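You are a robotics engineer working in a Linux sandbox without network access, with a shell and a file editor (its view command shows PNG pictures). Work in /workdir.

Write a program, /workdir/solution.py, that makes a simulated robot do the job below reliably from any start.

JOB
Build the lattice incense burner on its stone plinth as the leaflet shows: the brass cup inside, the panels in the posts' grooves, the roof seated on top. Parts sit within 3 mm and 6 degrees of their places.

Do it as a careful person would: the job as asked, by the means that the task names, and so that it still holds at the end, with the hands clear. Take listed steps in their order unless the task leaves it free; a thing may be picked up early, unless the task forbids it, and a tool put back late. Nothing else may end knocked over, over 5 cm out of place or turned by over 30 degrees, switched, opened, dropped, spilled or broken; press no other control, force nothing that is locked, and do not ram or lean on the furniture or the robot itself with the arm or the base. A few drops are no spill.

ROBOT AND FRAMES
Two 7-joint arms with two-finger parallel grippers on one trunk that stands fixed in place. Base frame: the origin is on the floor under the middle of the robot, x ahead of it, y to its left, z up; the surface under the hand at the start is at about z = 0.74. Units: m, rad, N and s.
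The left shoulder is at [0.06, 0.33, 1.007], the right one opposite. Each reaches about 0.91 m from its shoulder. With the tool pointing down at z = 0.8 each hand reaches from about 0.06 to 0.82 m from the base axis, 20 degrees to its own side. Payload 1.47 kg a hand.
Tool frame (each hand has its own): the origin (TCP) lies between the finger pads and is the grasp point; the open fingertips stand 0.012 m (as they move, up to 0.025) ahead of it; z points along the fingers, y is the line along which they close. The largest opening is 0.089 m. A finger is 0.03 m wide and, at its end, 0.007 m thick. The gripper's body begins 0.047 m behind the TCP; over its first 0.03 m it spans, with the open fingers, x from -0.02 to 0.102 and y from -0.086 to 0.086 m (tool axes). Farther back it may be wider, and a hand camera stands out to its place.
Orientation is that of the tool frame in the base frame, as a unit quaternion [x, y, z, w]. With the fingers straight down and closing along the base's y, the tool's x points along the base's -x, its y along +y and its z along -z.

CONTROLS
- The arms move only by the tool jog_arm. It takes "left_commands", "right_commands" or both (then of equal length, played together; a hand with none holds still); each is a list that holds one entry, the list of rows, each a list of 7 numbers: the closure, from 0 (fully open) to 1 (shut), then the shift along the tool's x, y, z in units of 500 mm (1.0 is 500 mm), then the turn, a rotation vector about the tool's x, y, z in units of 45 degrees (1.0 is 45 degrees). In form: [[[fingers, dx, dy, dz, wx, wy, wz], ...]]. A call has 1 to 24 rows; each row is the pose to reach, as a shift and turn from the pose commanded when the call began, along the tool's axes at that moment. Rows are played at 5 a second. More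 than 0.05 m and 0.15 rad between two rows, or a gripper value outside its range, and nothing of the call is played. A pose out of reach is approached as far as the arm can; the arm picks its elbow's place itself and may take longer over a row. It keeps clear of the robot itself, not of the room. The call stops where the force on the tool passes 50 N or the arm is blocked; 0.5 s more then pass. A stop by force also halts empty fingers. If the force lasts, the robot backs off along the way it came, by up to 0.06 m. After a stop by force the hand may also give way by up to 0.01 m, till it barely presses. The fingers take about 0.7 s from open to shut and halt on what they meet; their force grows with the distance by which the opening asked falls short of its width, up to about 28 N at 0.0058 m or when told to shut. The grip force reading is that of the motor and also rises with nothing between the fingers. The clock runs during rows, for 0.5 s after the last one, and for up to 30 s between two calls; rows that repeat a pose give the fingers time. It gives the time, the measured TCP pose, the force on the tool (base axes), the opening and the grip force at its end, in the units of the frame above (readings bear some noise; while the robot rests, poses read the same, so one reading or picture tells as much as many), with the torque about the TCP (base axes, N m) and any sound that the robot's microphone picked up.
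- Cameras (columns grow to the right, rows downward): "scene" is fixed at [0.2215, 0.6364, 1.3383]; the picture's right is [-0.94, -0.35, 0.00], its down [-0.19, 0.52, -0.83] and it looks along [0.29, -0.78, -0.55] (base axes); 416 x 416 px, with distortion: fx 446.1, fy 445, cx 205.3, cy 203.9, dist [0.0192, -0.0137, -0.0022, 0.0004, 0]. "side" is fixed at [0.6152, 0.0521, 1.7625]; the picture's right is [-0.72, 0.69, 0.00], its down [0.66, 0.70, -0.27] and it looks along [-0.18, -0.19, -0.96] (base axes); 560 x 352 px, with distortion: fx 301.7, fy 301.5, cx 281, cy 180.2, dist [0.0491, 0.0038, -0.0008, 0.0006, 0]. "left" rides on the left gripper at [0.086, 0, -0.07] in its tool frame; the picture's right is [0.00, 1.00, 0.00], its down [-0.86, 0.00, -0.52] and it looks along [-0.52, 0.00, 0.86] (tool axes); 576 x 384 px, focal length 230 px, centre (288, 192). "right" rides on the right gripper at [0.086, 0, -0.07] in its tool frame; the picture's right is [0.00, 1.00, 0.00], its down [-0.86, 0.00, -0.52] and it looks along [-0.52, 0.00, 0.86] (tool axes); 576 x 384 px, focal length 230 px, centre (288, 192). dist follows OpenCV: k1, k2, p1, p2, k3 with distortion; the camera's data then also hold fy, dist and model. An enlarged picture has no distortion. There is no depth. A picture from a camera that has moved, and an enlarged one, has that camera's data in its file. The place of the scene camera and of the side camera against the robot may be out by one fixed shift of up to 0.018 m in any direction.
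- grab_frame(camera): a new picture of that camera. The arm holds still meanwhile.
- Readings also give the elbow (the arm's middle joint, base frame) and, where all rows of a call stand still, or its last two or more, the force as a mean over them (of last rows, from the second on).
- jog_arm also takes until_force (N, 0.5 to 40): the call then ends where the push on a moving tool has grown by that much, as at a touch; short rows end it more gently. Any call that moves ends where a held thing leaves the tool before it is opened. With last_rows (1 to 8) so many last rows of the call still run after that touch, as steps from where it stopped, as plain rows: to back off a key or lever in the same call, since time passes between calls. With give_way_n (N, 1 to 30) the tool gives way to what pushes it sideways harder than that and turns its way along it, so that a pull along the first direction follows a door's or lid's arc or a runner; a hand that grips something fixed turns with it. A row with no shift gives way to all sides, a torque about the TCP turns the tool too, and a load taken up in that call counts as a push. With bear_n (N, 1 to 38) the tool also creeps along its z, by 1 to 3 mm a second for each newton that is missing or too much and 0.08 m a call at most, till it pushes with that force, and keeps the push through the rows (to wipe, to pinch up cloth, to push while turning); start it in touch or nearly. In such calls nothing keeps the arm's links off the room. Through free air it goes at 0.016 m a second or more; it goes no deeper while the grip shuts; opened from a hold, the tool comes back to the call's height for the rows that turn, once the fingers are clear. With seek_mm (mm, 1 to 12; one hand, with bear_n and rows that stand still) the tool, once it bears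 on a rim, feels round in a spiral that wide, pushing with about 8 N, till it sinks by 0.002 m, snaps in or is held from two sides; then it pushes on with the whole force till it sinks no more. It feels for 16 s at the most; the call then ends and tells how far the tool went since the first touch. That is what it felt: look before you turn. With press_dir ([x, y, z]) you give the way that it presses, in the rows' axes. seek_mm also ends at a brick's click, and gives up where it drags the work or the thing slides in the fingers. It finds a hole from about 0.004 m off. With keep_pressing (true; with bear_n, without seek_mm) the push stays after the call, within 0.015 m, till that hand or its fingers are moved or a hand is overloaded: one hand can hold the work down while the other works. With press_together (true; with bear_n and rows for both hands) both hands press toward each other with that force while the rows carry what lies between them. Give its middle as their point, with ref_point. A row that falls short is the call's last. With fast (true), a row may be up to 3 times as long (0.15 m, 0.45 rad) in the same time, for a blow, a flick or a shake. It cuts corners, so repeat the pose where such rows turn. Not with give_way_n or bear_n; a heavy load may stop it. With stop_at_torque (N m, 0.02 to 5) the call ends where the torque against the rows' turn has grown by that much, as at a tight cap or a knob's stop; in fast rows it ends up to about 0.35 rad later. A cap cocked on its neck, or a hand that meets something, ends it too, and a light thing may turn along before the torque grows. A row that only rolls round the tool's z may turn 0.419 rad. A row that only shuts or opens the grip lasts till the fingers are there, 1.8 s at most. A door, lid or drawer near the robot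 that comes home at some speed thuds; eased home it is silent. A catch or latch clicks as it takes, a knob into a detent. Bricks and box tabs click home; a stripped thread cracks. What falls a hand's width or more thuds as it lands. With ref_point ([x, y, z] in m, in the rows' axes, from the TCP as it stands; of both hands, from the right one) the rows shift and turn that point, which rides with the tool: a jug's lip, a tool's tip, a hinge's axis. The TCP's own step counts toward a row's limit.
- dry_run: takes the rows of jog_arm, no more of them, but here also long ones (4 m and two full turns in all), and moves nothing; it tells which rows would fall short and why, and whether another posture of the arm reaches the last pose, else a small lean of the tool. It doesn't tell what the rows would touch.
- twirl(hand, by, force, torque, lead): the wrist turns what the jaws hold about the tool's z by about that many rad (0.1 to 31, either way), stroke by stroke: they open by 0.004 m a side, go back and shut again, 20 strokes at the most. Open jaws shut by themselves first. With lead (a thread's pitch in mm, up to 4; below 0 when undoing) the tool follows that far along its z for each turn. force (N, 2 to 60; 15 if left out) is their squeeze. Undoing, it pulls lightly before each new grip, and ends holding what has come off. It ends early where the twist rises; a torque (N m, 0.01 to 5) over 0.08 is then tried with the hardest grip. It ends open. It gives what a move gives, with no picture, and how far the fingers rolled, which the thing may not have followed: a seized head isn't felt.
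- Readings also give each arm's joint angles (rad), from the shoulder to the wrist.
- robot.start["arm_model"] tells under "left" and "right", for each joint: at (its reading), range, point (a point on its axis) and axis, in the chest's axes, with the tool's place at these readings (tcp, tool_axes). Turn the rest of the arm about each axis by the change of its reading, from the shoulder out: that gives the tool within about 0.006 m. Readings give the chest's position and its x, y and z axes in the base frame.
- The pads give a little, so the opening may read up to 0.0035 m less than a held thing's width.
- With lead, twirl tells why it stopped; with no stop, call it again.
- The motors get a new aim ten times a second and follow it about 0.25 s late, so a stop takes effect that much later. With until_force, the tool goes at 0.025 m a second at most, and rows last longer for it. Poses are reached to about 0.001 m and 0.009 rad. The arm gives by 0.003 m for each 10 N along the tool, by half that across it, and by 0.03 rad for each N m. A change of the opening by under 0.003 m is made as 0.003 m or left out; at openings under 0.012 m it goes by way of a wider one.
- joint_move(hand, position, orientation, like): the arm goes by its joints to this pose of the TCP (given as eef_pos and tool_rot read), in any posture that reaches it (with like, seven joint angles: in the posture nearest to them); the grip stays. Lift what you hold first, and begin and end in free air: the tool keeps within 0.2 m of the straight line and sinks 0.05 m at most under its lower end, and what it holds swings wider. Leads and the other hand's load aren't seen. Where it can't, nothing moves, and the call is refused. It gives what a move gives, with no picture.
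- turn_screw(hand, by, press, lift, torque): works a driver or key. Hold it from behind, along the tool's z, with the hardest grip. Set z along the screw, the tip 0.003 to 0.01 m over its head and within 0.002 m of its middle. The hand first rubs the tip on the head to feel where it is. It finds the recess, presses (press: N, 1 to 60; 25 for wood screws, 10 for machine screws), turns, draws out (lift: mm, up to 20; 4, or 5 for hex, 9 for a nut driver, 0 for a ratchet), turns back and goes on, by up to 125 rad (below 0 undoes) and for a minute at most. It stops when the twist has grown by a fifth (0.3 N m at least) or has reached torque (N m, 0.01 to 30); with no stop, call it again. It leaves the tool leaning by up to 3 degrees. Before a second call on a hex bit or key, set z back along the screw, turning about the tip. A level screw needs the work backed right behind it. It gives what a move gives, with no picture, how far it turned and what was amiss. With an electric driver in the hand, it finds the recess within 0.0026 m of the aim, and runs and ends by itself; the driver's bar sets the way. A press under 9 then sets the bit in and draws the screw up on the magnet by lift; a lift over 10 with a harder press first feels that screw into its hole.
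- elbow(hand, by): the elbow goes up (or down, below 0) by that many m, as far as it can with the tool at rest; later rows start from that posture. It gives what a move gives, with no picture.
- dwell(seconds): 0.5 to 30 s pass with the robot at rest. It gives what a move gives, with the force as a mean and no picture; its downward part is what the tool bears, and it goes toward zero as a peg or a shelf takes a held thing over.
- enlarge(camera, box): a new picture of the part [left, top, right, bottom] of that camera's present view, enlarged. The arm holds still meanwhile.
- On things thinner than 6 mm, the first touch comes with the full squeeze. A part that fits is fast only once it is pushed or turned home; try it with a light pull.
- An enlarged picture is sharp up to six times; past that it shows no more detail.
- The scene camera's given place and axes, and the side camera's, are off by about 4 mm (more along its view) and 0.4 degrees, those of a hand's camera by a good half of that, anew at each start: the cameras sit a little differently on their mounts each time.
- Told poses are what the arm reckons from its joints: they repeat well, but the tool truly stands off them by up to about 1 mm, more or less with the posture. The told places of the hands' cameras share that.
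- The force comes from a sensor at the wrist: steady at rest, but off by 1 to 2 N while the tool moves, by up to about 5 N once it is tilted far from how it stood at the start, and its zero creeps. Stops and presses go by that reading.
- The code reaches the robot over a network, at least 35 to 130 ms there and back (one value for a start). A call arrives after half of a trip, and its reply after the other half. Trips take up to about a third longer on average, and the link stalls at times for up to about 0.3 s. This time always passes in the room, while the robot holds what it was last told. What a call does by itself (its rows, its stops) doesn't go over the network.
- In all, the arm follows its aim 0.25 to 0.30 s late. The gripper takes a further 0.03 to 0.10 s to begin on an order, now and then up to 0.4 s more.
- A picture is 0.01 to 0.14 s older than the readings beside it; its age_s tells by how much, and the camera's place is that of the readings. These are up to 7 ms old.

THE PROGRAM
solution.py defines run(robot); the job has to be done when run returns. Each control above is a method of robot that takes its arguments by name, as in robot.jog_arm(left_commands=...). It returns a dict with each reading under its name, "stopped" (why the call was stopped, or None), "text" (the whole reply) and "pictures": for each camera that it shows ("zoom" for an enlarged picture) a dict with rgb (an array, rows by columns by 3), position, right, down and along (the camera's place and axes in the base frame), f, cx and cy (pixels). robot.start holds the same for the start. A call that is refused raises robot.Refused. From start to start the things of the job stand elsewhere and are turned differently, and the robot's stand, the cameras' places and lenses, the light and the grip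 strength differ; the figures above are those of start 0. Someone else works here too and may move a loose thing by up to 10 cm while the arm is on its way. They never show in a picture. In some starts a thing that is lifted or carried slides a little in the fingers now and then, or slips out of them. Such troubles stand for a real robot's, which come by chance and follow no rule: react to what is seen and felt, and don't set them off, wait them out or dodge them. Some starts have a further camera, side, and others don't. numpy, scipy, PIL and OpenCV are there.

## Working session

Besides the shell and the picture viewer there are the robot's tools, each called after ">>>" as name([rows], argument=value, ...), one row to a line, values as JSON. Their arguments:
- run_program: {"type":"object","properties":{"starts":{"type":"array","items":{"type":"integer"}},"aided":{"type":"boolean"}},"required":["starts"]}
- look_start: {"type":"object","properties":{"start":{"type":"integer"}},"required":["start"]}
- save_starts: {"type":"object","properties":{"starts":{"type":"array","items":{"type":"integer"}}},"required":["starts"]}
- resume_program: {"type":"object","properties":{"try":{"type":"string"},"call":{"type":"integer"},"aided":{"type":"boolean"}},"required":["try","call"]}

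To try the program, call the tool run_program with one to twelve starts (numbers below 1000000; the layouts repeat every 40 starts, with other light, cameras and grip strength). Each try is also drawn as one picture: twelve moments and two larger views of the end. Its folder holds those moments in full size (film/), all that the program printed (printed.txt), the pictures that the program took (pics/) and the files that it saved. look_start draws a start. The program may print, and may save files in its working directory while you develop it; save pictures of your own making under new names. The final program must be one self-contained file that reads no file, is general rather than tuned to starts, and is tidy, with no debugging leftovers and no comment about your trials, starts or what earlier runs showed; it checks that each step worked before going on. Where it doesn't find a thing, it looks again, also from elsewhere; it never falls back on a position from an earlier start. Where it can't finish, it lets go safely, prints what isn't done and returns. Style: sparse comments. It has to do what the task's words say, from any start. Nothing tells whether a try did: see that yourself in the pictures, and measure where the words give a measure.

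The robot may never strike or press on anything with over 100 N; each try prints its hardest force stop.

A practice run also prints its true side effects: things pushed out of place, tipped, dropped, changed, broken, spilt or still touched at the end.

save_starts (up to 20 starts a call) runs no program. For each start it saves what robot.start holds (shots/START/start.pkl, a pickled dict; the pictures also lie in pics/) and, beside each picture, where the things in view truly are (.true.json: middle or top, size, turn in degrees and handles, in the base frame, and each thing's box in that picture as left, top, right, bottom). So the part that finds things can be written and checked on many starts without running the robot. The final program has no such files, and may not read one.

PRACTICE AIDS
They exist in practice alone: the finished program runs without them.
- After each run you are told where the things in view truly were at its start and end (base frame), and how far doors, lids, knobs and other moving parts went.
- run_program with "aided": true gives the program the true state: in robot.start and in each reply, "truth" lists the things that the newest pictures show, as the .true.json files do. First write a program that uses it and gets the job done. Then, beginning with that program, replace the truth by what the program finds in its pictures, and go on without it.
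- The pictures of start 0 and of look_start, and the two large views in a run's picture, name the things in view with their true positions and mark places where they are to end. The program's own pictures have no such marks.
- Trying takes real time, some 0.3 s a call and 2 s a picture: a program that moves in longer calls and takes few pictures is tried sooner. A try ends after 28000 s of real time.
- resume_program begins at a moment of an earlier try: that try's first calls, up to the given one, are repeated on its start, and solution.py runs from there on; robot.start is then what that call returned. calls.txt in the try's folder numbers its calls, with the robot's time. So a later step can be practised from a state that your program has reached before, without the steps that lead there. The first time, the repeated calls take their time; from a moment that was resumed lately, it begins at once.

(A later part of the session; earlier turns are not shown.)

>>> run_program(starts=[0,1,3,5,8,13,16,21,26,30,33,36], aided=true)

```text
start 0: the program ran to its end; ended at 73 s after 54 calls; force stops 0; side effects: none; picture: runs/009_start0/film.png
truly, at the start (base frame, m): brass ash cup middle [0.465, -0.431, 0.752], turned 90.0 degrees; grooved post middle [0.603, 0.266, 0.797], turned -86.0 degrees; grooved post middle [0.607, 0.201, 0.797], turned 4.0 degrees; grooved post middle [0.611, 0.136, 0.797], turned -86.0 degrees; grooved post middle [0.615, 0.071, 0.797], turned -176.0 degrees; lattice panel middle [0.535, -0.221, 0.787], turned -35.0 degrees; lattice panel middle [0.509, -0.257, 0.787], turned -35.0 degrees; lattice panel middle [0.484, -0.293, 0.787], turned -35.0 degrees; lattice panel middle [0.459, -0.329, 0.787], turned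 -35.0 degrees; stepped roof middle [0.475, 0.125, 0.769], turned -111.0 degrees; panel holder middle [0.497, -0.275, 0.753], turned -125.0 degrees; stone plinth middle [0.54, -0.04, 0.754], turned -90.0 degrees; post holder middle [0.609, 0.169, 0.75], turned -86.0 degrees; leaflet middle [0.777, 0.039, 0.873], turned -88.0 degrees
truly, at the end (base frame, m): brass ash cup middle [0.465, -0.431, 0.752], turned 90.0 degrees; grooved post middle [0.603, 0.266, 0.797], turned -86.0 degrees; grooved post middle [0.607, 0.201, 0.797], turned 4.0 degrees; grooved post middle [0.611, 0.136, 0.797], turned -86.0 degrees; grooved post middle [0.615, 0.071, 0.797], turned -176.0 degrees; lattice panel middle [0.535, -0.221, 0.787], turned -35.0 degrees; lattice panel middle [0.509, -0.257, 0.787], turned -35.0 degrees; lattice panel middle [0.484, -0.293, 0.787], turned -35.0 degrees; lattice panel middle [0.459, -0.329, 0.787], turned -35.0 degrees; stepped roof middle [0.475, 0.125, 0.769], turned -111.0 degrees; black thumb nut middle [0.41, 0.56, 0.752], turned -90.0 degrees; swivel cover middle [0.5, 0.58, 0.746], turned -87.0 degrees; panel holder middle [0.497, -0.275, 0.753], turned -125.0 degrees
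 1.895 -0.082  1.091  0.3  ] f [-0.2 -0.7 -0.2] 0.0888
survey right None err mm [ 0.5 -0.5 -0.1] mrad [ 0.3994  1.6578 -3.9804] q [ 0.991  0.227 -0.489  1.602  0.007  1.168  0.525] f [ 0.1 -0.5 -0.1] 0.0888
calib 0.331 left None err mm [0.011  0.3498 0.1212] mrad [-0.5187  0.4809  0.6147] q [ 0.035  0.077  0.592  2.477 -0.211  0.105  0.162] f [ 0.5 -0.3 -0.3] 0.0888
calib 0.490 left None err mm [-0.2835  0.2752  0.0853] mrad [ 1.1922  2.0002 -0.8491] q [ 0.456  0.363  0.422  1.815 -0.468  0.953  1.456] f [ 0.6 -0.4 -0.1] 0.0888
calib 0.490 left None err mm [ 0.0219 -0.2339  0.2853] mrad [-4.1509 -4.092  -4.7712] q [-0.276  0.478  0.874  1.834 -0.173  0.88  -1.04 ] f [0.  0.  0.4] 0.0888
calib 0.462 left None err mm [-0.2277 -0.1058 -0.5089] mrad [ 0.8464 -3.7926  4.4834] q [ 0.054  0.29   0.648  1.963 -0.239  0.853  0.169] f [ 0.1 -0.6  0.4] 0.0888
calib 0.333 left None err mm [ 0.5594 -0.4521  0.2892] mrad [-3.5407 -1.0457 -4.6617] q [ 0.045 -0.4    0.585  2.463  0.386  0.641 -0.291] f [0.5 0.1 0.2] 0.0888
calib 0.373 left None err mm [0.1338 0.2861 0.027 ] mrad [-2.486   1.4786 -3.0685] q [-1.203 -0.314  1.986  2.325 -0.086  0.291  0.777] f [ 0.1 -0.2  0.3] 0.0888
calib 0.373 left None err mm [0.4684 0.0851 0.327 ] mrad [-2.0569 -0.7805 -1.0103] q [-2.061 -0.164  2.588  2.258  0.892  0.475 -1.36 ] f [0.2 0.1 0.5] 0.0888
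calib 0.287 right None err mm [ 0.3828 -0.3771  0.2212] mrad [-2.7158 -0.2857 -0.5571] q [ 1.18  -0.086 -0.689  2.63  -0.312  0.084  0.237] f [-1.3  0.1 -0.4] 0.0888
calib 0.448 right None err mm [-0.0923 -0.7467 -0.6147] mrad [-0.4053  0.5493  0.3032] q [ 1.281  0.349 -1.009  1.991  0.653  0.977 -1.613] f [-0.4  0.1  0.3] 0.0888
calib 0.448 right None err mm [ 0.4007  0.0268 -0.1147] mrad [-0.4427 -3.1929  0.9351] q [ 1.958  0.841 -1.473  1.981  0.744  1.025  0.656] f [-0.2 -0.3 -0.1] 0.0888
calib 0.419 right None err mm [-0.1552 -0.0458  0.1911] mrad [2.3494 3.0185 2.0245] q [ 1.826  0.431 -1.381  2.117  0.559  0.913 -0.401] f [ 0.  -0.4  0. ] 0.0888
calib 0.296 right None err mm [-0.3386  0.435   0.1892] mrad [ 4.9574 -3.9929 -1.5782] q [ 2.745  0.771 -2.306  2.555  0.826  0.88  -0.609] f [-0.6  0.2 -0.1] 0.0888
calib 0.330 right None err mm [ 0.4081 -0.2306  0.327 ] mrad [-3.4889  1.8896 -2.6589] q [ 2.529 -0.01  -2.107  2.431  0.771  0.394 -1.297] f [-0.9  0.6  0.5] 0.0888
calib 0.330 right None err mm [ 0.0912 -0.7199 -0.173 ] mrad [3.1544 0.8947 0.6739] q [ 2.272  0.449 -1.525  2.475  0.365  0.288  0.463] f [-0.5 -0.4 -0.5] 0.0888

start 1: the program ran to its end; ended at 73 s after 54 calls; force stops 0; side effects: none; picture: runs/009_start1/film.png
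truly, at the start (base frame, m): brass ash cup middle [0.666, -0.136, 0.752], turned -87.0 degrees; grooved post middle [0.683, 0.421, 0.797], turned -81.0 degrees; grooved post middle [0.693, 0.357, 0.797], turned 9.0 degrees; grooved post middle [0.704, 0.293, 0.797], turned -81.0 degrees; grooved post middle [0.714, 0.229, 0.797], turned -171.0 degrees; lattice panel middle [0.566, -0.01, 0.787], turned -24.0 degrees; lattice panel middle [0.548, -0.05, 0.787], turned -24.0 degrees; lattice panel middle [0.53, -0.09, 0.787], turned -24.0 degrees; lattice panel middle [0.512, -0.13, 0.787], turned -24.0 degrees; stepped roof middle [0.533, 0.371, 0.769], turned -28.0 degrees; panel holder middle [0.539, -0.07, 0.753], turned -114.0 degrees; black thumb nut middle [0.51, 0.71, 0.752], turned -90.0 degrees; brass collar middle [0.51, 0.8, 0.744], turned -90.0 degrees; swivel cover middle [0.6, 0.73, 0.746], turned -87.0 degrees
truly, at the end (base frame, m): brass ash cup middle [0.666, -0.136, 0.752], turned -87.0 degrees; grooved post middle [0.683, 0.421, 0.797], turned -81.0 degrees; grooved post middle [0.693, 0.357, 0.797], turned 9.0 degrees; grooved post middle [0.704, 0.293, 0.797], turned -81.0 degrees; grooved post middle [0.714, 0.229, 0.797], turned -171.0 degrees; lattice panel middle [0.566, -0.01, 0.787], turned -24.0 degrees; lattice panel middle [0.548, -0.05, 0.787], turned -24.0 degrees; lattice panel middle [0.53, -0.09, 0.787], turned -24.0 degrees; lattice panel middle [0.512, -0.13, 0.787], turned -24.0 degrees; stepped roof middle [0.533, 0.371, 0.769], turned -28.0 degrees; black thumb nut middle [0.51, 0.71, 0.752], turned -90.0 degrees; post holder middle [0.698, 0.325, 0.75], turned -81.0 degrees
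.061  1.084  0.278] f [-0.3  0.  -0.3] 0.0888
survey right None err mm [-0.1 -0.8 -0.4] mrad [-2.1896 -0.3323  1.7903] q [ 0.504  0.199  0.068  1.607 -0.133  1.169  0.611] f [-0.1  0.  -0.7] 0.0888
calib 0.345 left None err mm [-0.1272  0.7586  0.1212] mrad [-1.8047 -0.968   3.0474] q [ 0.152  0.103  0.197  2.429 -0.087  0.11   0.068] f [ 0.   0.3 -0.2] 0.0888
calib 0.504 left None err mm [-0.1186  0.386   0.1853] mrad [2.7711 3.772  0.8693] q [ 0.513  0.379  0.021  1.758 -0.298  0.932  1.339] f [ 0.  -0.4  0.3] 0.0888
calib 0.504 left None err mm [-0.1177 -1.1481  0.7853] mrad [-2.0435 -1.8456 -5.3364] q [-0.154  0.401  0.4    1.77   0.099  0.897 -1.215] f [0.2 0.  0.1] 0.0888
calib 0.475 left None err mm [-0.1155 -0.801   0.1911] mrad [-5.7316  1.3368 -2.2916] q [ 0.159  0.286  0.222  1.902 -0.077  0.859  0.051] f [ 0.  -0.1  0. ] 0.0888
calib 0.345 left None err mm [-0.9613  0.2922 -0.9108] mrad [ 1.4882 -1.4434 -0.2447] q [ 0.145 -0.295  0.213  2.436  0.106  0.595 -0.079] f [ 0.1  0.6 -0.4] 0.0888
calib 0.387 left None err mm [-0.6274  0.4019  0.127 ] mrad [-1.337  -4.6372 -1.5217] q [ 0.059  0.192  0.429  2.215 -0.869  0.471  1.332] f [ 0.  -0.1 -0.2] 0.0888
calib 0.387 left None err mm [-0.6208 -1.3078 -0.073 ] mrad [ 3.0041  2.2452 -3.7944] q [-0.941  0.44   1.173  2.265 -0.234  0.318 -0.541] f [ 0.5  0.2 -0.6] 0.0888
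calib 0.452 right None err mm [ 0.4485 -1.3219  0.3212] mrad [ 5.0029  0.9864 -3.0178] q [ 0.634  0.394  0.012  2.009 -0.007  0.236  0.005] f [ 0.  -0.3 -0.4] 0.0888
calib 0.606 right None err mm [ 0.5302 -0.9243  1.6853] mrad [ 1.3872 -5.6142  0.9272] q [ 0.305  0.794  0.323  1.138 -0.005  1.121 -1.127] f [0.1 0.1 0.4] 0.0888
calib 0.606 right None err mm [ 0.743  -1.5547  0.7853] mrad [ 3.3152 -1.0613  0.9294] q [ 0.927  0.782 -0.218  1.14  -0.079  1.121  1.159] f [-0.1 -0.2 -0.5] 0.0888
calib 0.580 right None err mm [-0.2293 -0.3843  0.4911] mrad [-1.3399 -1.7371 -1.1686] q [ 0.613  0.649  0.052  1.34  -0.04   1.051  0.023] f [-0.1  0.1 -0.2] 0.0888
calib 0.441 right None err mm [-0.6079 -0.406   0.5892] mrad [ 4.0632 -0.0446 -2.2607] q [ 0.581  0.068  0.068  2.056 -0.003  0.616  0.005] f [ 0.4  0.1 -0.4] 0.0888
calib 0.492 right None err mm [ 0.3647 -0.8499  0.427 ] mrad [ 0.5621 -2.8835  0.632 ] q [ 0.304  0.489  0.264  1.815  0.375  0.469 -0.942] f [-0.3 -0.3 -0.2] 0.0888
calib 0.492 right None err mm [0.3331 0.369  0.227 ] mrad [3.0275 1.5095 0.6193] q [ 1.3    0.56  -0.604  1.824  0.002  0.44   0.684] f [-0.7 -0.2 -0.8] 0.0888

start 3: the program ran to its end; ended at 72 s after 54 calls; force stops 0; side effects: none; picture: runs/009_start3/film.png
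truly, at the start (base frame, m): brass ash cup middle [0.355, -0.237, 0.752], turned -143.0 degrees; grooved post middle [0.615, 0.333, 0.797], turned -90.0 degrees; grooved post middle [0.614, 0.268, 0.797], turned 0.0 degrees; grooved post middle [0.614, 0.203, 0.797], turned -90.0 degrees; grooved post middle [0.613, 0.138, 0.797], turned 180.0 degrees; lattice panel middle [0.559, -0.163, 0.787], turned 24.0 degrees; lattice panel middle [0.577, -0.204, 0.787], turned 24.0 degrees; lattice panel middle [0.595, -0.244, 0.787], turned 24.0 degrees; lattice panel middle [0.613, -0.284, 0.787], turned 24.0 degrees; stepped roof middle [0.42, 0.138, 0.769], turned -139.0 degrees; swivel cover middle [0.5, 0.58, 0.746], turned -87.0 degrees; brass collar middle [0.41, 0.65, 0.744], turned -90.0 degrees; black thumb nut middle [0.41, 0.56, 0.752], turned -90.0 degrees; dark tier middle [0.6, 0.58, 0.751], turned -93.0 degrees; bottom tier middle [0.55, 0.78, 0.793], turned -90.0 degrees; panel holder middle [0.586, -0.224, 0.753], turned -66.0 degrees
truly, at the end (base frame, m): brass ash cup middle [0.355, -0.237, 0.752], turned -143.0 degrees; grooved post middle [0.615, 0.333, 0.797], turned -90.0 degrees; grooved post middle [0.614, 0.268, 0.797], turned 0.0 degrees; grooved post middle [0.614, 0.203, 0.797], turned -90.0 degrees; grooved post middle [0.613, 0.138, 0.797], turned 180.0 degrees; lattice panel middle [0.559, -0.163, 0.787], turned 24.0 degrees; lattice panel middle [0.577, -0.204, 0.787], turned 24.0 degrees; lattice panel middle [0.595, -0.244, 0.787], turned 24.0 degrees; lattice panel middle [0.613, -0.284, 0.787], turned 24.0 degrees; stepped roof middle [0.42, 0.138, 0.769], turned -139.0 degrees; black thumb nut middle [0.41, 0.56, 0.752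], turned -90.0 degrees; swivel cover middle [0.5, 0.58, 0.746], turned -87.0 degrees; brass collar middle [0.41, 0.65, 0.744], turned -90.0 degrees; dark tier middle [0.6, 0.58, 0.751], turned -93.0 degrees; panel holder middle [0.586, -0.224, 0.753], turned -66.0 degrees; post holder middle [0.614, 0.235, 0.75], turned -90.0 degrees
0.344  1.899 -0.072  1.087  0.29 ] f [ 0.1  0.  -0.1] 0.0888
survey right None err mm [ 0.4 -0.6  0.4] mrad [ 2.3893 -0.3323 -3.7803] q [ 0.73   0.206 -0.188  1.602 -0.072  1.168  0.576] f [ 0.1 -0.4  0.3] 0.0888
calib 0.331 left None err mm [-0.289  -0.3502 -0.8788] mrad [3.9336 1.5333 2.0162] q [ 0.529  0.065  0.12   2.478 -0.052  0.105  0.044] f [ 0.3  0.1 -0.3] 0.0888
calib 0.490 left None err mm [0.3165 0.1752 0.2853] mrad [ 1.5309  0.0454 -0.8916] q [ 0.813  0.333  0.016  1.826 -0.298  0.908  1.347] f [ 0.5  0.  -0.5] 0.0888
calib 0.490 left None err mm [ 0.8219  0.5661 -0.1147] mrad [ 0.1132 -2.8722 -4.9712] q [ 0.209  0.346  0.307  1.833  0.164  0.883 -1.265] f [-0.6 -0.1 -0.6] 0.0888
calib 0.462 left None err mm [ 0.6723  0.7942 -0.2089] mrad [-3.5379  1.9217  4.1352] q [ 0.497  0.239  0.166  1.965 -0.047  0.838  0.035] f [ 0.3  0.1 -0.3] 0.0888
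calib 0.333 left None err mm [ 0.3594 -0.0521 -0.2108] mrad [1.0658 4.0184 1.9041] q [ 0.494 -0.335  0.157  2.47   0.094  0.607 -0.07 ] f [ 0.1  0.4 -0.4] 0.0888
calib 0.373 left None err mm [ 1.4338 -0.1139  0.927 ] mrad [ 3.0049 -2.8388 -1.5106] q [ 0.321  0.157  0.461  2.257 -0.864  0.466  1.335] f [ 0.  -0.2 -0.2] 0.0888
calib 0.373 left None err mm [-0.1316 -1.0149  0.727 ] mrad [ 0.7688 -0.9025 -3.5501] q [-0.637  0.326  1.168  2.321  0.058  0.298 -0.763] f [-1.1 -0.7 -0.9] 0.0888
calib 0.287 right None err mm [-0.4172 -0.0771 -0.2788] mrad [-1.5003  2.5773 -0.4674] q [ 0.934 -0.075 -0.421  2.637 -0.175  0.077  0.133] f [-0.1  0.4  0.1] 0.0888
calib 0.448 right None err mm [-0.7923 -0.4467 -0.2147] mrad [-0.367   3.3556  0.6558] q [ 1.033  0.257 -0.723  2.004  0.517  0.922 -1.522] f [0.2 0.2 0. ] 0.0888
calib 0.448 right None err mm [ 0.4007  0.0268 -0.1147] mrad [ 2.183  -1.7648 -0.812 ] q [ 1.726  0.379 -1.08   2.025  0.143  0.831  1.061] f [0.1 0.1 0. ] 0.0888
calib 0.419 right None err mm [0.0448 0.2542 0.1911] mrad [1.8134 4.9427 2.0514] q [ 1.41   0.159 -0.89   2.14   0.175  0.813 -0.129] f [0.  0.3 0.5] 0.0888
calib 0.296 right None err mm [-0.2386  0.135   0.3892] mrad [ 2.6165 -8.7137 -4.4445] q [ 1.234 -0.635 -0.644  2.585 -0.602  0.745  0.452] f [ 0.   0.1 -0.1] 0.0888
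calib 0.330 right None err mm [0.2081 0.5694 0.527 ] mrad [-2.6719  6.2597  3.0187] q [ 1.96  -0.497 -1.625  2.457 -0.471  0.321 -0.386] f [0.  0.2 0.4] 0.0888
calib 0.330 right None err mm [-0.1088  0.6801  0.227 ] mrad [ 0.3649 -3.5383 -4.1707] q [ 1.602  0.012 -0.934  2.431 -0.789  0.396  1.319] f [-0.4  0.3  0.2] 0.0888

start 5: the program ran to its end; ended at 78 s after 54 calls; force stops 0; side effects: none; picture: runs/009_start5/film.png
truly, at the start (base frame, m): brass ash cup middle [0.548, -0.267, 0.752], turned -162.0 degrees; grooved post middle [0.736, 0.295, 0.797], turned -97.0 degrees; grooved post middle [0.728, 0.23, 0.797], turned -7.0 degrees; grooved post middle [0.72, 0.166, 0.797], turned -97.0 degrees; grooved post middle [0.712, 0.101, 0.797], turned 173.0 degrees; lattice panel middle [0.669, -0.195, 0.787], turned -7.0 degrees; lattice panel middle [0.663, -0.239, 0.787], turned -7.0 degrees; lattice panel middle [0.657, -0.282, 0.787], turned -7.0 degrees; lattice panel middle [0.651, -0.326, 0.787], turned -7.0 degrees; stepped roof middle [0.574, 0.186, 0.769], turned -133.0 degrees; brass collar middle [0.51, 0.65, 0.744], turned -90.0 degrees; black thumb nut middle [0.51, 0.56, 0.752], turned -90.0 degrees; swivel cover middle [0.6, 0.58, 0.746], turned -87.0 degrees; bottom tier middle [0.65, 0.78, 0.793], turned -90.0 degrees; dark tier middle [0.7, 0.58, 0.751], turned -93.0 degrees; panel holder middle [0.66, -0.261, 0.753], turned -97.0 degrees
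truly, at the end (base frame, m): brass ash cup middle [0.548, -0.267, 0.752], turned -162.0 degrees; grooved post middle [0.736, 0.295, 0.797], turned -97.0 degrees; grooved post middle [0.728, 0.23, 0.797], turned -7.0 degrees; grooved post middle [0.72, 0.166, 0.797], turned -97.0 degrees; grooved post middle [0.712, 0.101, 0.797], turned 173.0 degrees; lattice panel middle [0.669, -0.195, 0.787], turned -7.0 degrees; lattice panel middle [0.663, -0.239, 0.787], turned -7.0 degrees; lattice panel middle [0.657, -0.282, 0.787], turned -7.0 degrees; lattice panel middle [0.651, -0.326, 0.787], turned -7.0 degrees; stepped roof middle [0.574, 0.186, 0.769], turned -133.0 degrees; black thumb nut middle [0.51, 0.56, 0.752], turned -90.0 degrees; swivel cover middle [0.6, 0.58, 0.746], turned -87.0 degrees; brass collar middle [0.51, 0.65, 0.744], turned -90.0 degrees; panel holder middle [0.66, -0.261, 0.753], turned -97.0 degrees; dark tier middle [0.7, 0.58, 0.751], turned -93.0 degrees
 -0.087  1.089  0.297] f [-0.1  0.2  0.2] 0.0887
survey right None err mm [-0.3 -1.6 -0.3] mrad [-2.1899  1.6578  1.7905] q [ 0.993  0.222 -0.489  1.607  0.003  1.164  0.52 ] f [0.1 0.3 0.1] 0.0887
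calib 0.412 left None err mm [ 0.5817  1.0427 -0.2788] mrad [ 1.0968  0.6247 -1.0802] q [ 1.108  0.337 -0.515  2.143  0.546  0.23  -0.414] f [-0.2 -0.2 -0.2] 0.0887
calib 0.568 left None err mm [-0.3061  0.2173 -1.1147] mrad [ 1.0461 -0.2585 -3.2432] q [ 1.335  0.81  -0.902  1.401  0.438  1.072  0.89 ] f [0.1 0.6 0.1] 0.0887
calib 0.568 left None err mm [-0.9046 -0.5777 -1.0147] mrad [ 1.8228 -4.3842 -3.8267] q [ 0.677  0.639 -0.363  1.4    0.503  1.089 -1.408] f [-0.1 -0.1  0. ] 0.0887
calib 0.541 left None err mm [-1.0743  0.9267 -1.2089] mrad [0.9443 3.8667 3.4769] q [ 1.058  0.588 -0.628  1.566  0.4    1.018 -0.236] f [0.2 0.  0. ] 0.0887
calib 0.405 left None err mm [-0.3502  0.6252 -0.2108] mrad [ 5.0275 -1.9771  0.2696] q [ 1.353 -0.082 -0.773  2.203 -0.11   0.6    0.077] f [-0.1  0.2 -0.1] 0.0887
calib 0.453 left None err mm [ 0.4764  1.56   -0.773 ] mrad [ 1.4134  2.7166 -1.9904] q [ 1.421  0.49  -0.782  2.004  0.065  0.38   0.646] f [-0.4  0.3 -0.2] 0.0887
calib 0.453 left None err mm [-0.2873 -0.1858 -0.973 ] mrad [ 2.0298 -1.8758 -3.8304] q [ 0.354  0.367  0.112  1.974  0.574  0.454 -1.098] f [ 0.   0.1 -0.4] 0.0887
calib 0.373 right None err mm [-0.0184 -1.0092 -0.6788] mrad [-2.7156 -0.5559 -4.3946] q [ 1.155  0.237 -0.644  2.299  0.534  0.176 -0.405] f [ 0.6 -0.2  0. ] 0.0887
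calib 0.530 right None err mm [ 0.0773 -0.4016 -0.3147] mrad [ 0.0659  2.3509 -2.3677] q [ 0.648  0.51  -0.431  1.609  0.517  1.028 -1.45 ] f [ 0.2 -1.   0.3] 0.0887
calib 0.530 right None err mm [-0.1149 -0.9172 -0.7147] mrad [-1.69    0.9828 -0.2856] q [ 1.36   0.684 -0.948  1.623  0.379  0.984  0.908] f [ 0.4  0.5 -0.1] 0.0887
calib 0.503 right None err mm [ 0.2991 -0.5005 -0.4089] mrad [-0.7285 -0.9098 -0.9458] q [ 1.07   0.466 -0.709  1.765  0.372  0.941 -0.241] f [-0.1  0.2 -0.1] 0.0887
calib 0.370 right None err mm [0.189  0.2945 0.6892] mrad [ 1.021  -0.9965 -0.3199] q [ 1.255 -0.262 -0.764  2.328 -0.314  0.618  0.23 ] f [ 0.3 -0.2 -0.2] 0.0887
calib 0.414 right None err mm [ 0.3073 -0.3614  0.527 ] mrad [-0.729  -2.3856  1.8172] q [ 1.103  0.365 -0.813  2.08   1.047  0.618 -1.414] f [ 0.5 -0.6  0.4] 0.0887
calib 0.414 right None err mm [-0.0847  0.1227  0.727 ] mrad [0.6752 0.8139 1.4332] q [ 1.799  0.75  -1.264  2.107  0.817  0.49   0.131] f [ 0.9  0.8 -0.1] 0.0887

start 8: the program ran to its end; ended at 61 s after 50 calls; force stops 0; side effects: none; picture: runs/009_start8/film.png
truly, at the start (base frame, m): brass ash cup middle [0.629, 0.219, 0.752], turned -120.0 degrees; grooved post middle [0.72, 0.466, 0.797], turned -96.0 degrees; grooved post middle [0.713, 0.401, 0.797], turned -6.0 degrees; grooved post middle [0.707, 0.337, 0.797], turned -96.0 degrees; grooved post middle [0.7, 0.272, 0.797], turned 174.0 degrees; lattice panel middle [0.626, -0.11, 0.787], turned 24.0 degrees; lattice panel middle [0.644, -0.151, 0.787], turned 24.0 degrees; lattice panel middle [0.661, -0.191, 0.787], turned 24.0 degrees; lattice panel middle [0.679, -0.231, 0.787], turned 24.0 degrees; stepped roof middle [0.556, 0.399, 0.769], turned 107.0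 degrees; carousel disc middle [0.677, -0.69, 0.765], turned -70.0 degrees; carousel foot middle [0.667, -0.94, 0.786], turned -90.0 degrees
truly, at the end (base frame, m): brass ash cup middle [0.629, 0.219, 0.752], turned -120.0 degrees; grooved post middle [0.72, 0.466, 0.797], turned -96.0 degrees; grooved post middle [0.713, 0.401, 0.797], turned -6.0 degrees; grooved post middle [0.707, 0.337, 0.797], turned -96.0 degrees; grooved post middle [0.7, 0.272, 0.797], turned 174.0 degrees; lattice panel middle [0.626, -0.11, 0.787], turned 24.0 degrees; lattice panel middle [0.644, -0.151, 0.787], turned 24.0 degrees; lattice panel middle [0.661, -0.191, 0.787], turned 24.0 degrees; lattice panel middle [0.679, -0.231, 0.787], turned 24.0 degrees; stepped roof middle [0.556, 0.399, 0.769], turned 107.0 degrees; black thumb nut middle [0.56, 0.71, 0.752], turned -90.0 degrees; post holder middle [0.71, 0.369, 0.75], turned -96.0 degrees
888
survey right None err mm [ 0.2 -0.1  0.4] mrad [0.     3.6484 0.    ] q [-0.059 -0.075 -0.047  1.941  0.017  1.082 -0.113] f [0.1 0.3 0.3] 0.0888
survey right None err mm [-0.6  0.2 -0.7] mrad [-1.7907  3.6484 -2.1901] q [ 0.101 -0.035  0.154  1.899 -0.052  1.089  0.276] f [ 0.3  0.4 -0.4] 0.0888
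survey right None err mm [ 0.4 -0.9 -0.4] mrad [-3.781   3.6484 -2.3898] q [ 0.298  0.213  0.302  1.599 -0.188  1.182  0.649] f [0.1 0.6 0.2] 0.0888
calib 0.392 left None err mm [ 0.0226 -0.5079  0.4212] mrad [-4.2707  2.3983 -3.3672] q [ 0.593  0.239 -0.237  2.246  0.248  0.169 -0.194] f [ 0.   0.1 -0.1] 0.0888
calib 0.548 left None err mm [0.016  0.1853 0.4853] mrad [-0.0194  1.8078  1.2759] q [ 0.983  0.625 -0.641  1.527  0.159  0.986  1.044] f [-0.1  0.2 -0.1] 0.0888
calib 0.548 left None err mm [-0.4019 -0.1617  0.3853] mrad [ 0.6206 -3.3062 -0.189 ] q [ 0.271  0.532 -0.117  1.529  0.342  1.005 -1.337] f [ 0.1 -0.1  0.1] 0.0888
calib 0.521 left None err mm [ 0.464  -0.3097  0.0911] mrad [-3.4713 -0.8471 -0.0746] q [ 0.648  0.457 -0.37   1.679  0.204  0.937 -0.131] f [0.  0.2 0. ] 0.0888
calib 0.387 left None err mm [-0.2379  0.0005  0.3892] mrad [ 0.4767 -2.4307 -2.1279] q [ 0.744 -0.136 -0.398  2.274 -0.098  0.593  0.07 ] f [ 0.2 -0.2  0.1] 0.0888
calib 0.433 left None err mm [-0.3653 -0.7734 -0.073 ] mrad [1.0009 1.3658 1.5312] q [ 0.845  0.328 -0.414  2.07  -0.433  0.396  1.011] f [-0.2 -0.4  0.1] 0.0888
calib 0.433 left None err mm [ 0.0687 -0.4214 -0.673 ] mrad [-2.2074 -0.6457  2.6162] q [-0.22   0.335  0.464  2.075  0.398  0.382 -0.984] f [ 0.  -0.1  0. ] 0.0888
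calib 0.492 right None err mm [ 0.3119 -0.2933  0.6212] mrad [-2.2639 -2.8733  1.6178] q [ 0.447  0.517  0.169  1.819 -0.22   0.318  0.154] f [0.1 0.2 0.5] 0.0888
skip right 1.0 0.25 0.6455115406261056
skip right -1.0 0.25 0.6455115406261056
calib 0.619 right None err mm [-0.354  -0.1107  0.3911] mrad [-1.7426 -1.1977  0.1837] q [ 0.504  0.85   0.195  1.014 -0.162  1.19   0.068] f [-0.3  0.1  0. ] 0.0888
calib 0.479 right None err mm [-0.0844 -0.8828 -0.1108] mrad [-2.3837 -4.1806  1.3185] q [ 0.375  0.204  0.25   1.888 -0.086  0.654  0.054] f [0.1 0.4 0.2] 0.0888
calib 0.532 right None err mm [-1.1242  1.7271  2.427 ] mrad [ 1.1019 -3.5423  0.9447] q [ 0.138  0.642  0.442  1.628  0.084  0.513 -0.73 ] f [-0.7  1.   0.9] 0.0888
calib 0.532 right None err mm [-0.2374 -0.2336  1.127 ] mrad [ 2.8485 -0.0075  0.5707] q [ 1.     0.623 -0.34   1.625 -0.197  0.52   0.803] f [-0.2  0.7  0.5] 0.0888

start 13: the program ran to its end; ended at 68 s after 48 calls; force stops 0; side effects: none; picture: runs/009_start13/film.png
truly, at the start (base frame, m): brass ash cup middle [0.539, 0.167, 0.752], turned -22.0 degrees; grooved post middle [0.738, 0.503, 0.797], turned -86.0 degrees; grooved post middle [0.742, 0.438, 0.797], turned 4.0 degrees; grooved post middle [0.747, 0.373, 0.797], turned -86.0 degrees; grooved post middle [0.751, 0.308, 0.797], turned -176.0 degrees; lattice panel middle [0.643, 0.042, 0.787], turned -19.0 degrees; lattice panel middle [0.629, 0.001, 0.787], turned -19.0 degrees; lattice panel middle [0.615, -0.041, 0.787], turned -19.0 degrees; lattice panel middle [0.601, -0.083, 0.787], turned -19.0 degrees; stepped roof middle [0.599, 0.41, 0.769], turned -157.0 degrees; black thumb nut middle [0.56, 0.76, 0.752], turned -90.0 degrees;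 carousel disc middle [0.677, -0.64, 0.765], turned -70.0 degrees
truly, at the end (base frame, m): brass ash cup middle [0.539, 0.167, 0.752], turned -22.0 degrees; grooved post middle [0.738, 0.503, 0.797], turned -86.0 degrees; grooved post middle [0.742, 0.438, 0.797], turned 4.0 degrees; grooved post middle [0.747, 0.373, 0.797], turned -86.0 degrees; grooved post middle [0.751, 0.308, 0.797], turned -176.0 degrees; lattice panel middle [0.643, 0.042, 0.787], turned -19.0 degrees; lattice panel middle [0.629, 0.001, 0.787], turned -19.0 degrees; lattice panel middle [0.615, -0.041, 0.787], turned -19.0 degrees; lattice panel middle [0.601, -0.083, 0.787], turned -19.0 degrees; stepped roof middle [0.599, 0.41, 0.769], turned -157.0 degrees
 [-0.3  0.7  0.4] mrad [1.9902 1.6578 0.1997] q [ 1.197  0.171 -0.763  1.7    0.031  1.138  0.442] f [-0.4 -0.3 -0.2] 0.0888
survey right None err mm [-1.2 -0.3  0.3] mrad [ 2.1899  1.6578 -1.7905] q [-0.464 -0.087  0.339  1.95   0.061  1.079 -0.143] f [-0.2  0.1 -0.1] 0.0888
survey right None err mm [-0.5 -0.5  0.8] mrad [ 0.1997  1.6578 -1.9902] q [-0.286 -0.044  0.531  1.897 -0.03   1.089  0.258] f [ 0.3  0.2 -0.2] 0.0888
survey right None err mm [-0.2  0.4  0.1] mrad [ 2.1899  1.6578 -1.7905] q [-0.065  0.26   0.731  1.595 -0.311  1.203  0.728] f [0.2 0.1 0. ] 0.0888
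calib 0.377 left None err mm [0.3201 0.0549 0.7212] mrad [-1.5748 -3.4504  0.3491] q [ 2.499 -0.312 -2.288  2.255 -0.801  0.237  0.607] f [-0.5  0.2  0.1] 0.0888
calib 0.534 left None err mm [ 0.2291 -0.2514  0.4853] mrad [ 0.5781 -1.413   2.0442] q [ 2.887 -0.682 -2.224  1.562 -0.841  1.182  1.614] f [-0.3  0.1 -0.4] 0.0888
calib 0.534 left None err mm [-0.1863 -0.9791  0.7853] mrad [ 2.26   -2.8243 -2.0516] q [ 2.34  -1.028 -1.778  1.56  -0.866  1.196 -0.656] f [-0.4 -0.1  0.5] 0.0888
calib 0.506 left None err mm [0.5262 0.1977 0.5911] mrad [-1.1639 -2.7847 -1.559 ] q [ 2.482 -0.759 -1.941  1.705 -0.803  1.129  0.487] f [-0.3  0.1 -0.2] 0.0888
calib 0.373 left None err mm [ 0.6077 -0.8751  0.4892] mrad [ 1.1968 -2.0677  4.0618] q [ 1.602 -0.552 -1.211  2.267 -0.803  0.803  0.574] f [-0.3  0.   0.1] 0.0888
calib 0.418 left None err mm [ 0.2156 -0.0667  0.327 ] mrad [-2.0518 -0.9484 -1.0961] q [ 2.649 -0.442 -2.183  2.054 -1.141  0.689  1.452] f [-0.3  0.1  0.1] 0.0888
calib 0.418 left None err mm [-0.5355 -0.7502  1.227 ] mrad [ 0.4688 -3.743  -5.8984] q [ 2.046 -0.859 -1.819  2.077 -0.965  0.569 -0.051] f [-1.2 -0.1 -0.1] 0.0888
calib 0.522 right None err mm [-0.0374 -1.1291  0.4212] mrad [ 3.2458  1.4178 -0.3526] q [ 0.25   0.66   0.473  1.651 -0.581  0.435  0.379] f [-0.3  0.3 -0.1] 0.0888
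skip right 1.0 0.25 0.6742810826650685
skip right -1.0 0.25 0.6742810826650684
skip right 0 0.1 0.6480146451507398
calib 0.507 right None err mm [ 0.2434 -0.9107  0.4892] mrad [0.6777 0.0506 1.9268] q [ 0.084  0.363  0.656  1.749 -0.333  0.719  0.209] f [0.4 1.  0.1] 0.0888
calib 0.561 right None err mm [-0.6684 -0.2379  0.227 ] mrad [-2.2433  0.4452  1.1008] q [ 0.007  0.853  0.744  1.445 -0.375  0.618 -0.456] f [ 0.2 -0.1  0.1] 0.0888
calib 0.561 right None err mm [-0.4244 -0.2231  0.427 ] mrad [ 2.8356 -2.8735 -1.1973] q [ 0.686  0.705  0.115  1.435 -0.59   0.658  1.009] f [ 0.  -0.5 -0.5] 0.0888

start 16: the program ran to its end; ended at 65 s after 48 calls; force stops 0; side effects: none; picture: runs/009_start16/film.png
truly, at the start (base frame, m): brass ash cup middle [0.519, 0.087, 0.752], turned 156.0 degrees; grooved post middle [0.704, 0.533, 0.797], turned -79.0 degrees; grooved post middle [0.716, 0.469, 0.797], turned 11.0 degrees; grooved post middle [0.729, 0.406, 0.797], turned -79.0 degrees; grooved post middle [0.742, 0.342, 0.797], turned -169.0 degrees; lattice panel middle [0.644, 0.039, 0.787], turned 27.0 degrees; lattice panel middle [0.664, 0.0, 0.787], turned 27.0 degrees; lattice panel middle [0.684, -0.039, 0.787], turned 27.0 degrees; lattice panel middle [0.704, -0.079, 0.787], turned 27.0 degrees; stepped roof middle [0.572, 0.4, 0.769], turned 118.0 degrees; panel holder middle [0.674, -0.02, 0.753], turned -63.0 degrees; stone plinth middle [0.69, 0.16, 0.754], turned -90.0 degrees
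truly, at the end (base frame, m): brass ash cup middle [0.519, 0.087, 0.752], turned 156.0 degrees; grooved post middle [0.704, 0.533, 0.797], turned -79.0 degrees; grooved post middle [0.716, 0.469, 0.797], turned 11.0 degrees; grooved post middle [0.729, 0.406, 0.797], turned -79.0 degrees; grooved post middle [0.742, 0.342, 0.797], turned -169.0 degrees; lattice panel middle [0.644, 0.039, 0.787], turned 27.0 degrees; lattice panel middle [0.664, 0.0, 0.787], turned 27.0 degrees; lattice panel middle [0.684, -0.039, 0.787], turned 27.0 degrees; lattice panel middle [0.704, -0.079, 0.787], turned 27.0 degrees; stepped roof middle [0.572, 0.4, 0.769], turned 118.0 degrees; post holder middle [0.723, 0.438, 0.75], turned -79.0 degrees
 0.3] mrad [ 0.1997 -0.3323 -1.99  ] q [ 0.787  0.133 -0.309  1.7   -0.058  1.138  0.501] f [ 0.3  0.1 -0.2] 0.0889
survey right None err mm [-0.6 -1.  -0.3] mrad [-1.9902  1.6578 -0.1997] q [-0.428 -0.084  0.305  1.95   0.054  1.075 -0.141] f [-0.1  0.3  0. ] 0.0889
survey right None err mm [-0.8 -0.9 -0.2] mrad [-3.9804  1.6578 -0.3994] q [-0.25  -0.044  0.496  1.902 -0.035  1.086  0.26 ] f [-0.1  0.6  0. ] 0.0889
survey right None err mm [-0.3 -0.3 -0.4] mrad [-4.18    1.6578  1.5908] q [ 0.016  0.244  0.634  1.597 -0.281  1.197  0.707] f [-0.1  0.6  0.2] 0.0889
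calib 0.377 left None err mm [0.1201 0.1549 0.1212] mrad [ 0.4899  4.5937 -3.4979] q [ 0.885  0.237 -0.579  2.283  0.501  0.183 -0.387] f [ 0.6  0.  -0.2] 0.0889
calib 0.534 left None err mm [-0.4709 -0.1514 -0.3147] mrad [ 1.1434  3.3263 -0.1098] q [ 1.157  0.71  -0.962  1.595  0.408  1.004  0.892] f [ 0.4 -0.4  0.2] 0.0889
calib 0.534 left None err mm [ 0.2137 -0.2791 -0.3147] mrad [ 0.6586 -1.6522 -2.2527] q [ 0.431  0.518 -0.412  1.592  0.508  1.028 -1.447] f [-0.7  0.1 -0.2] 0.0889
calib 0.506 left None err mm [-0.2738  1.3977  0.6911] mrad [ 6.3632 -3.784   6.7611] q [ 0.838  0.468 -0.672  1.749  0.347  0.942 -0.22 ] f [-0.3  0.5 -0.1] 0.0889
calib 0.373 left None err mm [-0.3923 -0.4751  0.1892] mrad [-3.76   -3.7892 -3.153 ] q [ 1.018 -0.237 -0.731  2.323 -0.281  0.606  0.204] f [ 0.4  0.1 -0.1] 0.0889
calib 0.418 left None err mm [ 0.4156  0.4333 -0.273 ] mrad [-1.6244  3.5014  3.1303] q [ 1.094  0.346 -0.737  2.14  -0.213  0.353  0.86 ] f [ 1.1 -0.2  0. ] 0.0889
calib 0.418 left None err mm [-0.4355 -0.2502  0.627 ] mrad [ 2.8724 -4.1761  1.1348] q [-0.024  0.265  0.187  2.117  0.607  0.414 -1.14 ] f [ 0.1  0.2 -0.7] 0.0889
calib 0.522 right None err mm [-0.2374  0.6709 -0.3788] mrad [-1.8232  1.2047  3.1672] q [ 0.302  0.651  0.415  1.649 -0.518  0.426  0.337] f [-0.7  1.2 -0.5] 0.0889
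skip right 1.0 0.25 0.6742810826650685
skip right -1.0 0.25 0.6742810826650684
skip right 0 0.1 0.6480146451507398
calib 0.507 right None err mm [0.5434 0.8893 0.3892] mrad [ 2.7016 -3.3993 -2.0384] q [ 0.124  0.356  0.611  1.747 -0.316  0.71   0.204] f [-0.2  0.9 -0.2] 0.0889
calib 0.561 right None err mm [-0.5684  0.4621  0.827 ] mrad [-1.1802 -1.1751  0.8293] q [ 0.023  0.841  0.717  1.45  -0.34   0.607 -0.475] f [-0.9  0.9 -0.5] 0.0889
calib 0.561 right None err mm [ 0.4756 -0.7231  0.127 ] mrad [-1.5226 -3.2251 -0.2517] q [ 0.738  0.702  0.042  1.44  -0.525  0.641  0.972] f [-0.2  0.8 -0.2] 0.0889

start 21: the program ran to its end; ended at 74 s after 54 calls; force stops 0; side effects: none; picture: runs/009_start21/film.png
truly, at the start (base frame, m): brass ash cup middle [0.561, -0.226, 0.752], turned 175.0 degrees; grooved post middle [0.702, 0.33, 0.797], turned -82.0 degrees; grooved post middle [0.711, 0.266, 0.797], turned 8.0 degrees; grooved post middle [0.72, 0.201, 0.797], turned -82.0 degrees; grooved post middle [0.729, 0.137, 0.797], turned -172.0 degrees; lattice panel middle [0.701, -0.125, 0.787], turned -1.0 degrees; lattice panel middle [0.7, -0.169, 0.787], turned -1.0 degrees; lattice panel middle [0.699, -0.213, 0.787], turned -1.0 degrees; lattice panel middle [0.699, -0.257, 0.787], turned -1.0 degrees; stepped roof middle [0.574, 0.257, 0.769], turned -29.0 degrees; black thumb nut middle [0.51, 0.61, 0.752], turned -90.0 degrees; brass collar middle [0.51, 0.7, 0.744], turned -90.0 degrees; swivel cover middle [0.6, 0.63, 0.746], turned -87.0 degrees; panel holder middle [0.7, -0.191, 0.753], turned -91.0 degrees; dark tier middle [0.7, 0.63, 0.751], turned -93.0 degrees; bottom tier middle [0.65, 0.83, 0.793], turned -90.0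 degrees
truly, at the end (base frame, m): brass ash cup middle [0.561, -0.226, 0.752], turned 175.0 degrees; grooved post middle [0.702, 0.33, 0.797], turned -82.0 degrees; grooved post middle [0.711, 0.266, 0.797], turned 8.0 degrees; grooved post middle [0.72, 0.201, 0.797], turned -82.0 degrees; grooved post middle [0.729, 0.137, 0.797], turned -172.0 degrees; lattice panel middle [0.701, -0.125, 0.787], turned -1.0 degrees; lattice panel middle [0.7, -0.169, 0.787], turned -1.0 degrees; lattice panel middle [0.699, -0.213, 0.787], turned -1.0 degrees; lattice panel middle [0.699, -0.257, 0.787], turned -1.0 degrees; stepped roof middle [0.574, 0.257, 0.769], turned -29.0 degrees; black thumb nut middle [0.51, 0.61, 0.752], turned -90.0 degrees; swivel cover middle [0.6, 0.63, 0.746], turned -87.0 degrees; brass collar middle [0.51, 0.7, 0.744], turned -90.0 degrees
904 -0.086  1.086  0.3  ] f [ 0.2  0.  -0.1] 0.0887
survey right None err mm [-0.1 -1.4  0.1] mrad [ 0.1996 -2.3221 -1.9898] q [ 0.916  0.211 -0.4    1.613 -0.023  1.159  0.541] f [-0.1  0.2 -0.1] 0.0887
calib 0.387 left None err mm [ 0.4202 -0.2422  1.1212] mrad [-2.9846 -2.2107 -1.2079] q [ 0.394  0.218  0.101  2.271 -0.082  0.154  0.061] f [ 0.  -0.2  0.4] 0.0887
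calib 0.544 left None err mm [0.2083 0.2852 0.3853] mrad [ 0.9543 -0.0036 -0.8826] q [ 0.806  0.52  -0.18   1.559 -0.166  0.972  1.236] f [0.2 0.  0. ] 0.0887
calib 0.544 left None err mm [-0.1938 -0.6311  0.2853] mrad [ 0.3519 -3.4589 -3.4469] q [ 0.129  0.527  0.272  1.562  0.108  0.963 -1.204] f [-0.1 -0.4  0.3] 0.0887
calib 0.516 left None err mm [ 0.4978  0.315  -0.0089] mrad [ 3.2892 -6.125   4.7894] q [ 0.463  0.414  0.051  1.71  -0.033  0.915  0.024] f [0.1 0.  0. ] 0.0887
calib 0.382 left None err mm [-0.0612 -0.7076  0.0892] mrad [-1.3298 -0.9291  0.6973] q [ 0.442 -0.141  0.063  2.292  0.017  0.588 -0.01 ] f [-0.3 -0.3  0. ] 0.0887
calib 0.428 left None err mm [ 1.2705 -0.4527  0.527 ] mrad [ 1.4862  0.8231 -1.6476] q [ 0.564  0.297  0.054  2.059 -0.7    0.464  1.189] f [0.2 0.  0.1] 0.0887
calib 0.428 left None err mm [ 0.7508 -0.4383 -0.173 ] mrad [-5.508   3.1138  1.5744] q [-0.464  0.442  0.876  2.105 -0.038  0.351 -0.672] f [ 0.  -0.1  0. ] 0.0887
calib 0.397 right None err mm [-0.3834 -0.042  -0.7788] mrad [-2.6168  3.3038 -0.3937] q [ 0.995  0.276 -0.433  2.215  0.426  0.194 -0.325] f [-0.2  0.5 -0.3] 0.0887
calib 0.553 right None err mm [-0.0152 -0.7765 -0.5147] mrad [ 2.4963  5.0624 -0.1051] q [ 0.532  0.565 -0.215  1.489  0.405  1.04  -1.37 ] f [ 0.2  0.2 -0.5] 0.0887
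calib 0.553 right None err mm [-0.1914  0.1416 -0.5147] mrad [-0.2922 -1.4455 -0.0803] q [ 1.248  0.682 -0.754  1.501  0.264  1.002  0.983] f [ 0.1  0.4 -0.1] 0.0887
calib 0.526 right None err mm [-0.2229  0.3279 -0.5089] mrad [-1.8394 -2.0712  2.332 ] q [ 0.927  0.492 -0.478  1.655  0.269  0.955 -0.168] f [0.3 0.7 0. ] 0.0887
calib 0.391 right None err mm [ 1.023  -0.9486 -0.5108] mrad [-1.0556 -2.7973 -2.1204] q [ 1.073 -0.126 -0.534  2.257 -0.117  0.593  0.084] f [0.  0.5 0. ] 0.0887
calib 0.438 right None err mm [ 0.1747 -0.802   0.627 ] mrad [-1.8307  0.0957 -1.6111] q [ 0.859  0.36  -0.478  2.004  0.901  0.564 -1.307] f [-0.2  0.6 -0.2] 0.0887
calib 0.438 right None err mm [ 0.4326 -0.542  -0.573 ] mrad [ 0.7532  4.7156 -1.0942] q [ 1.688  0.649 -1.091  2.039  0.564  0.433  0.3  ] f [0.3 0.3 0. ] 0.0887

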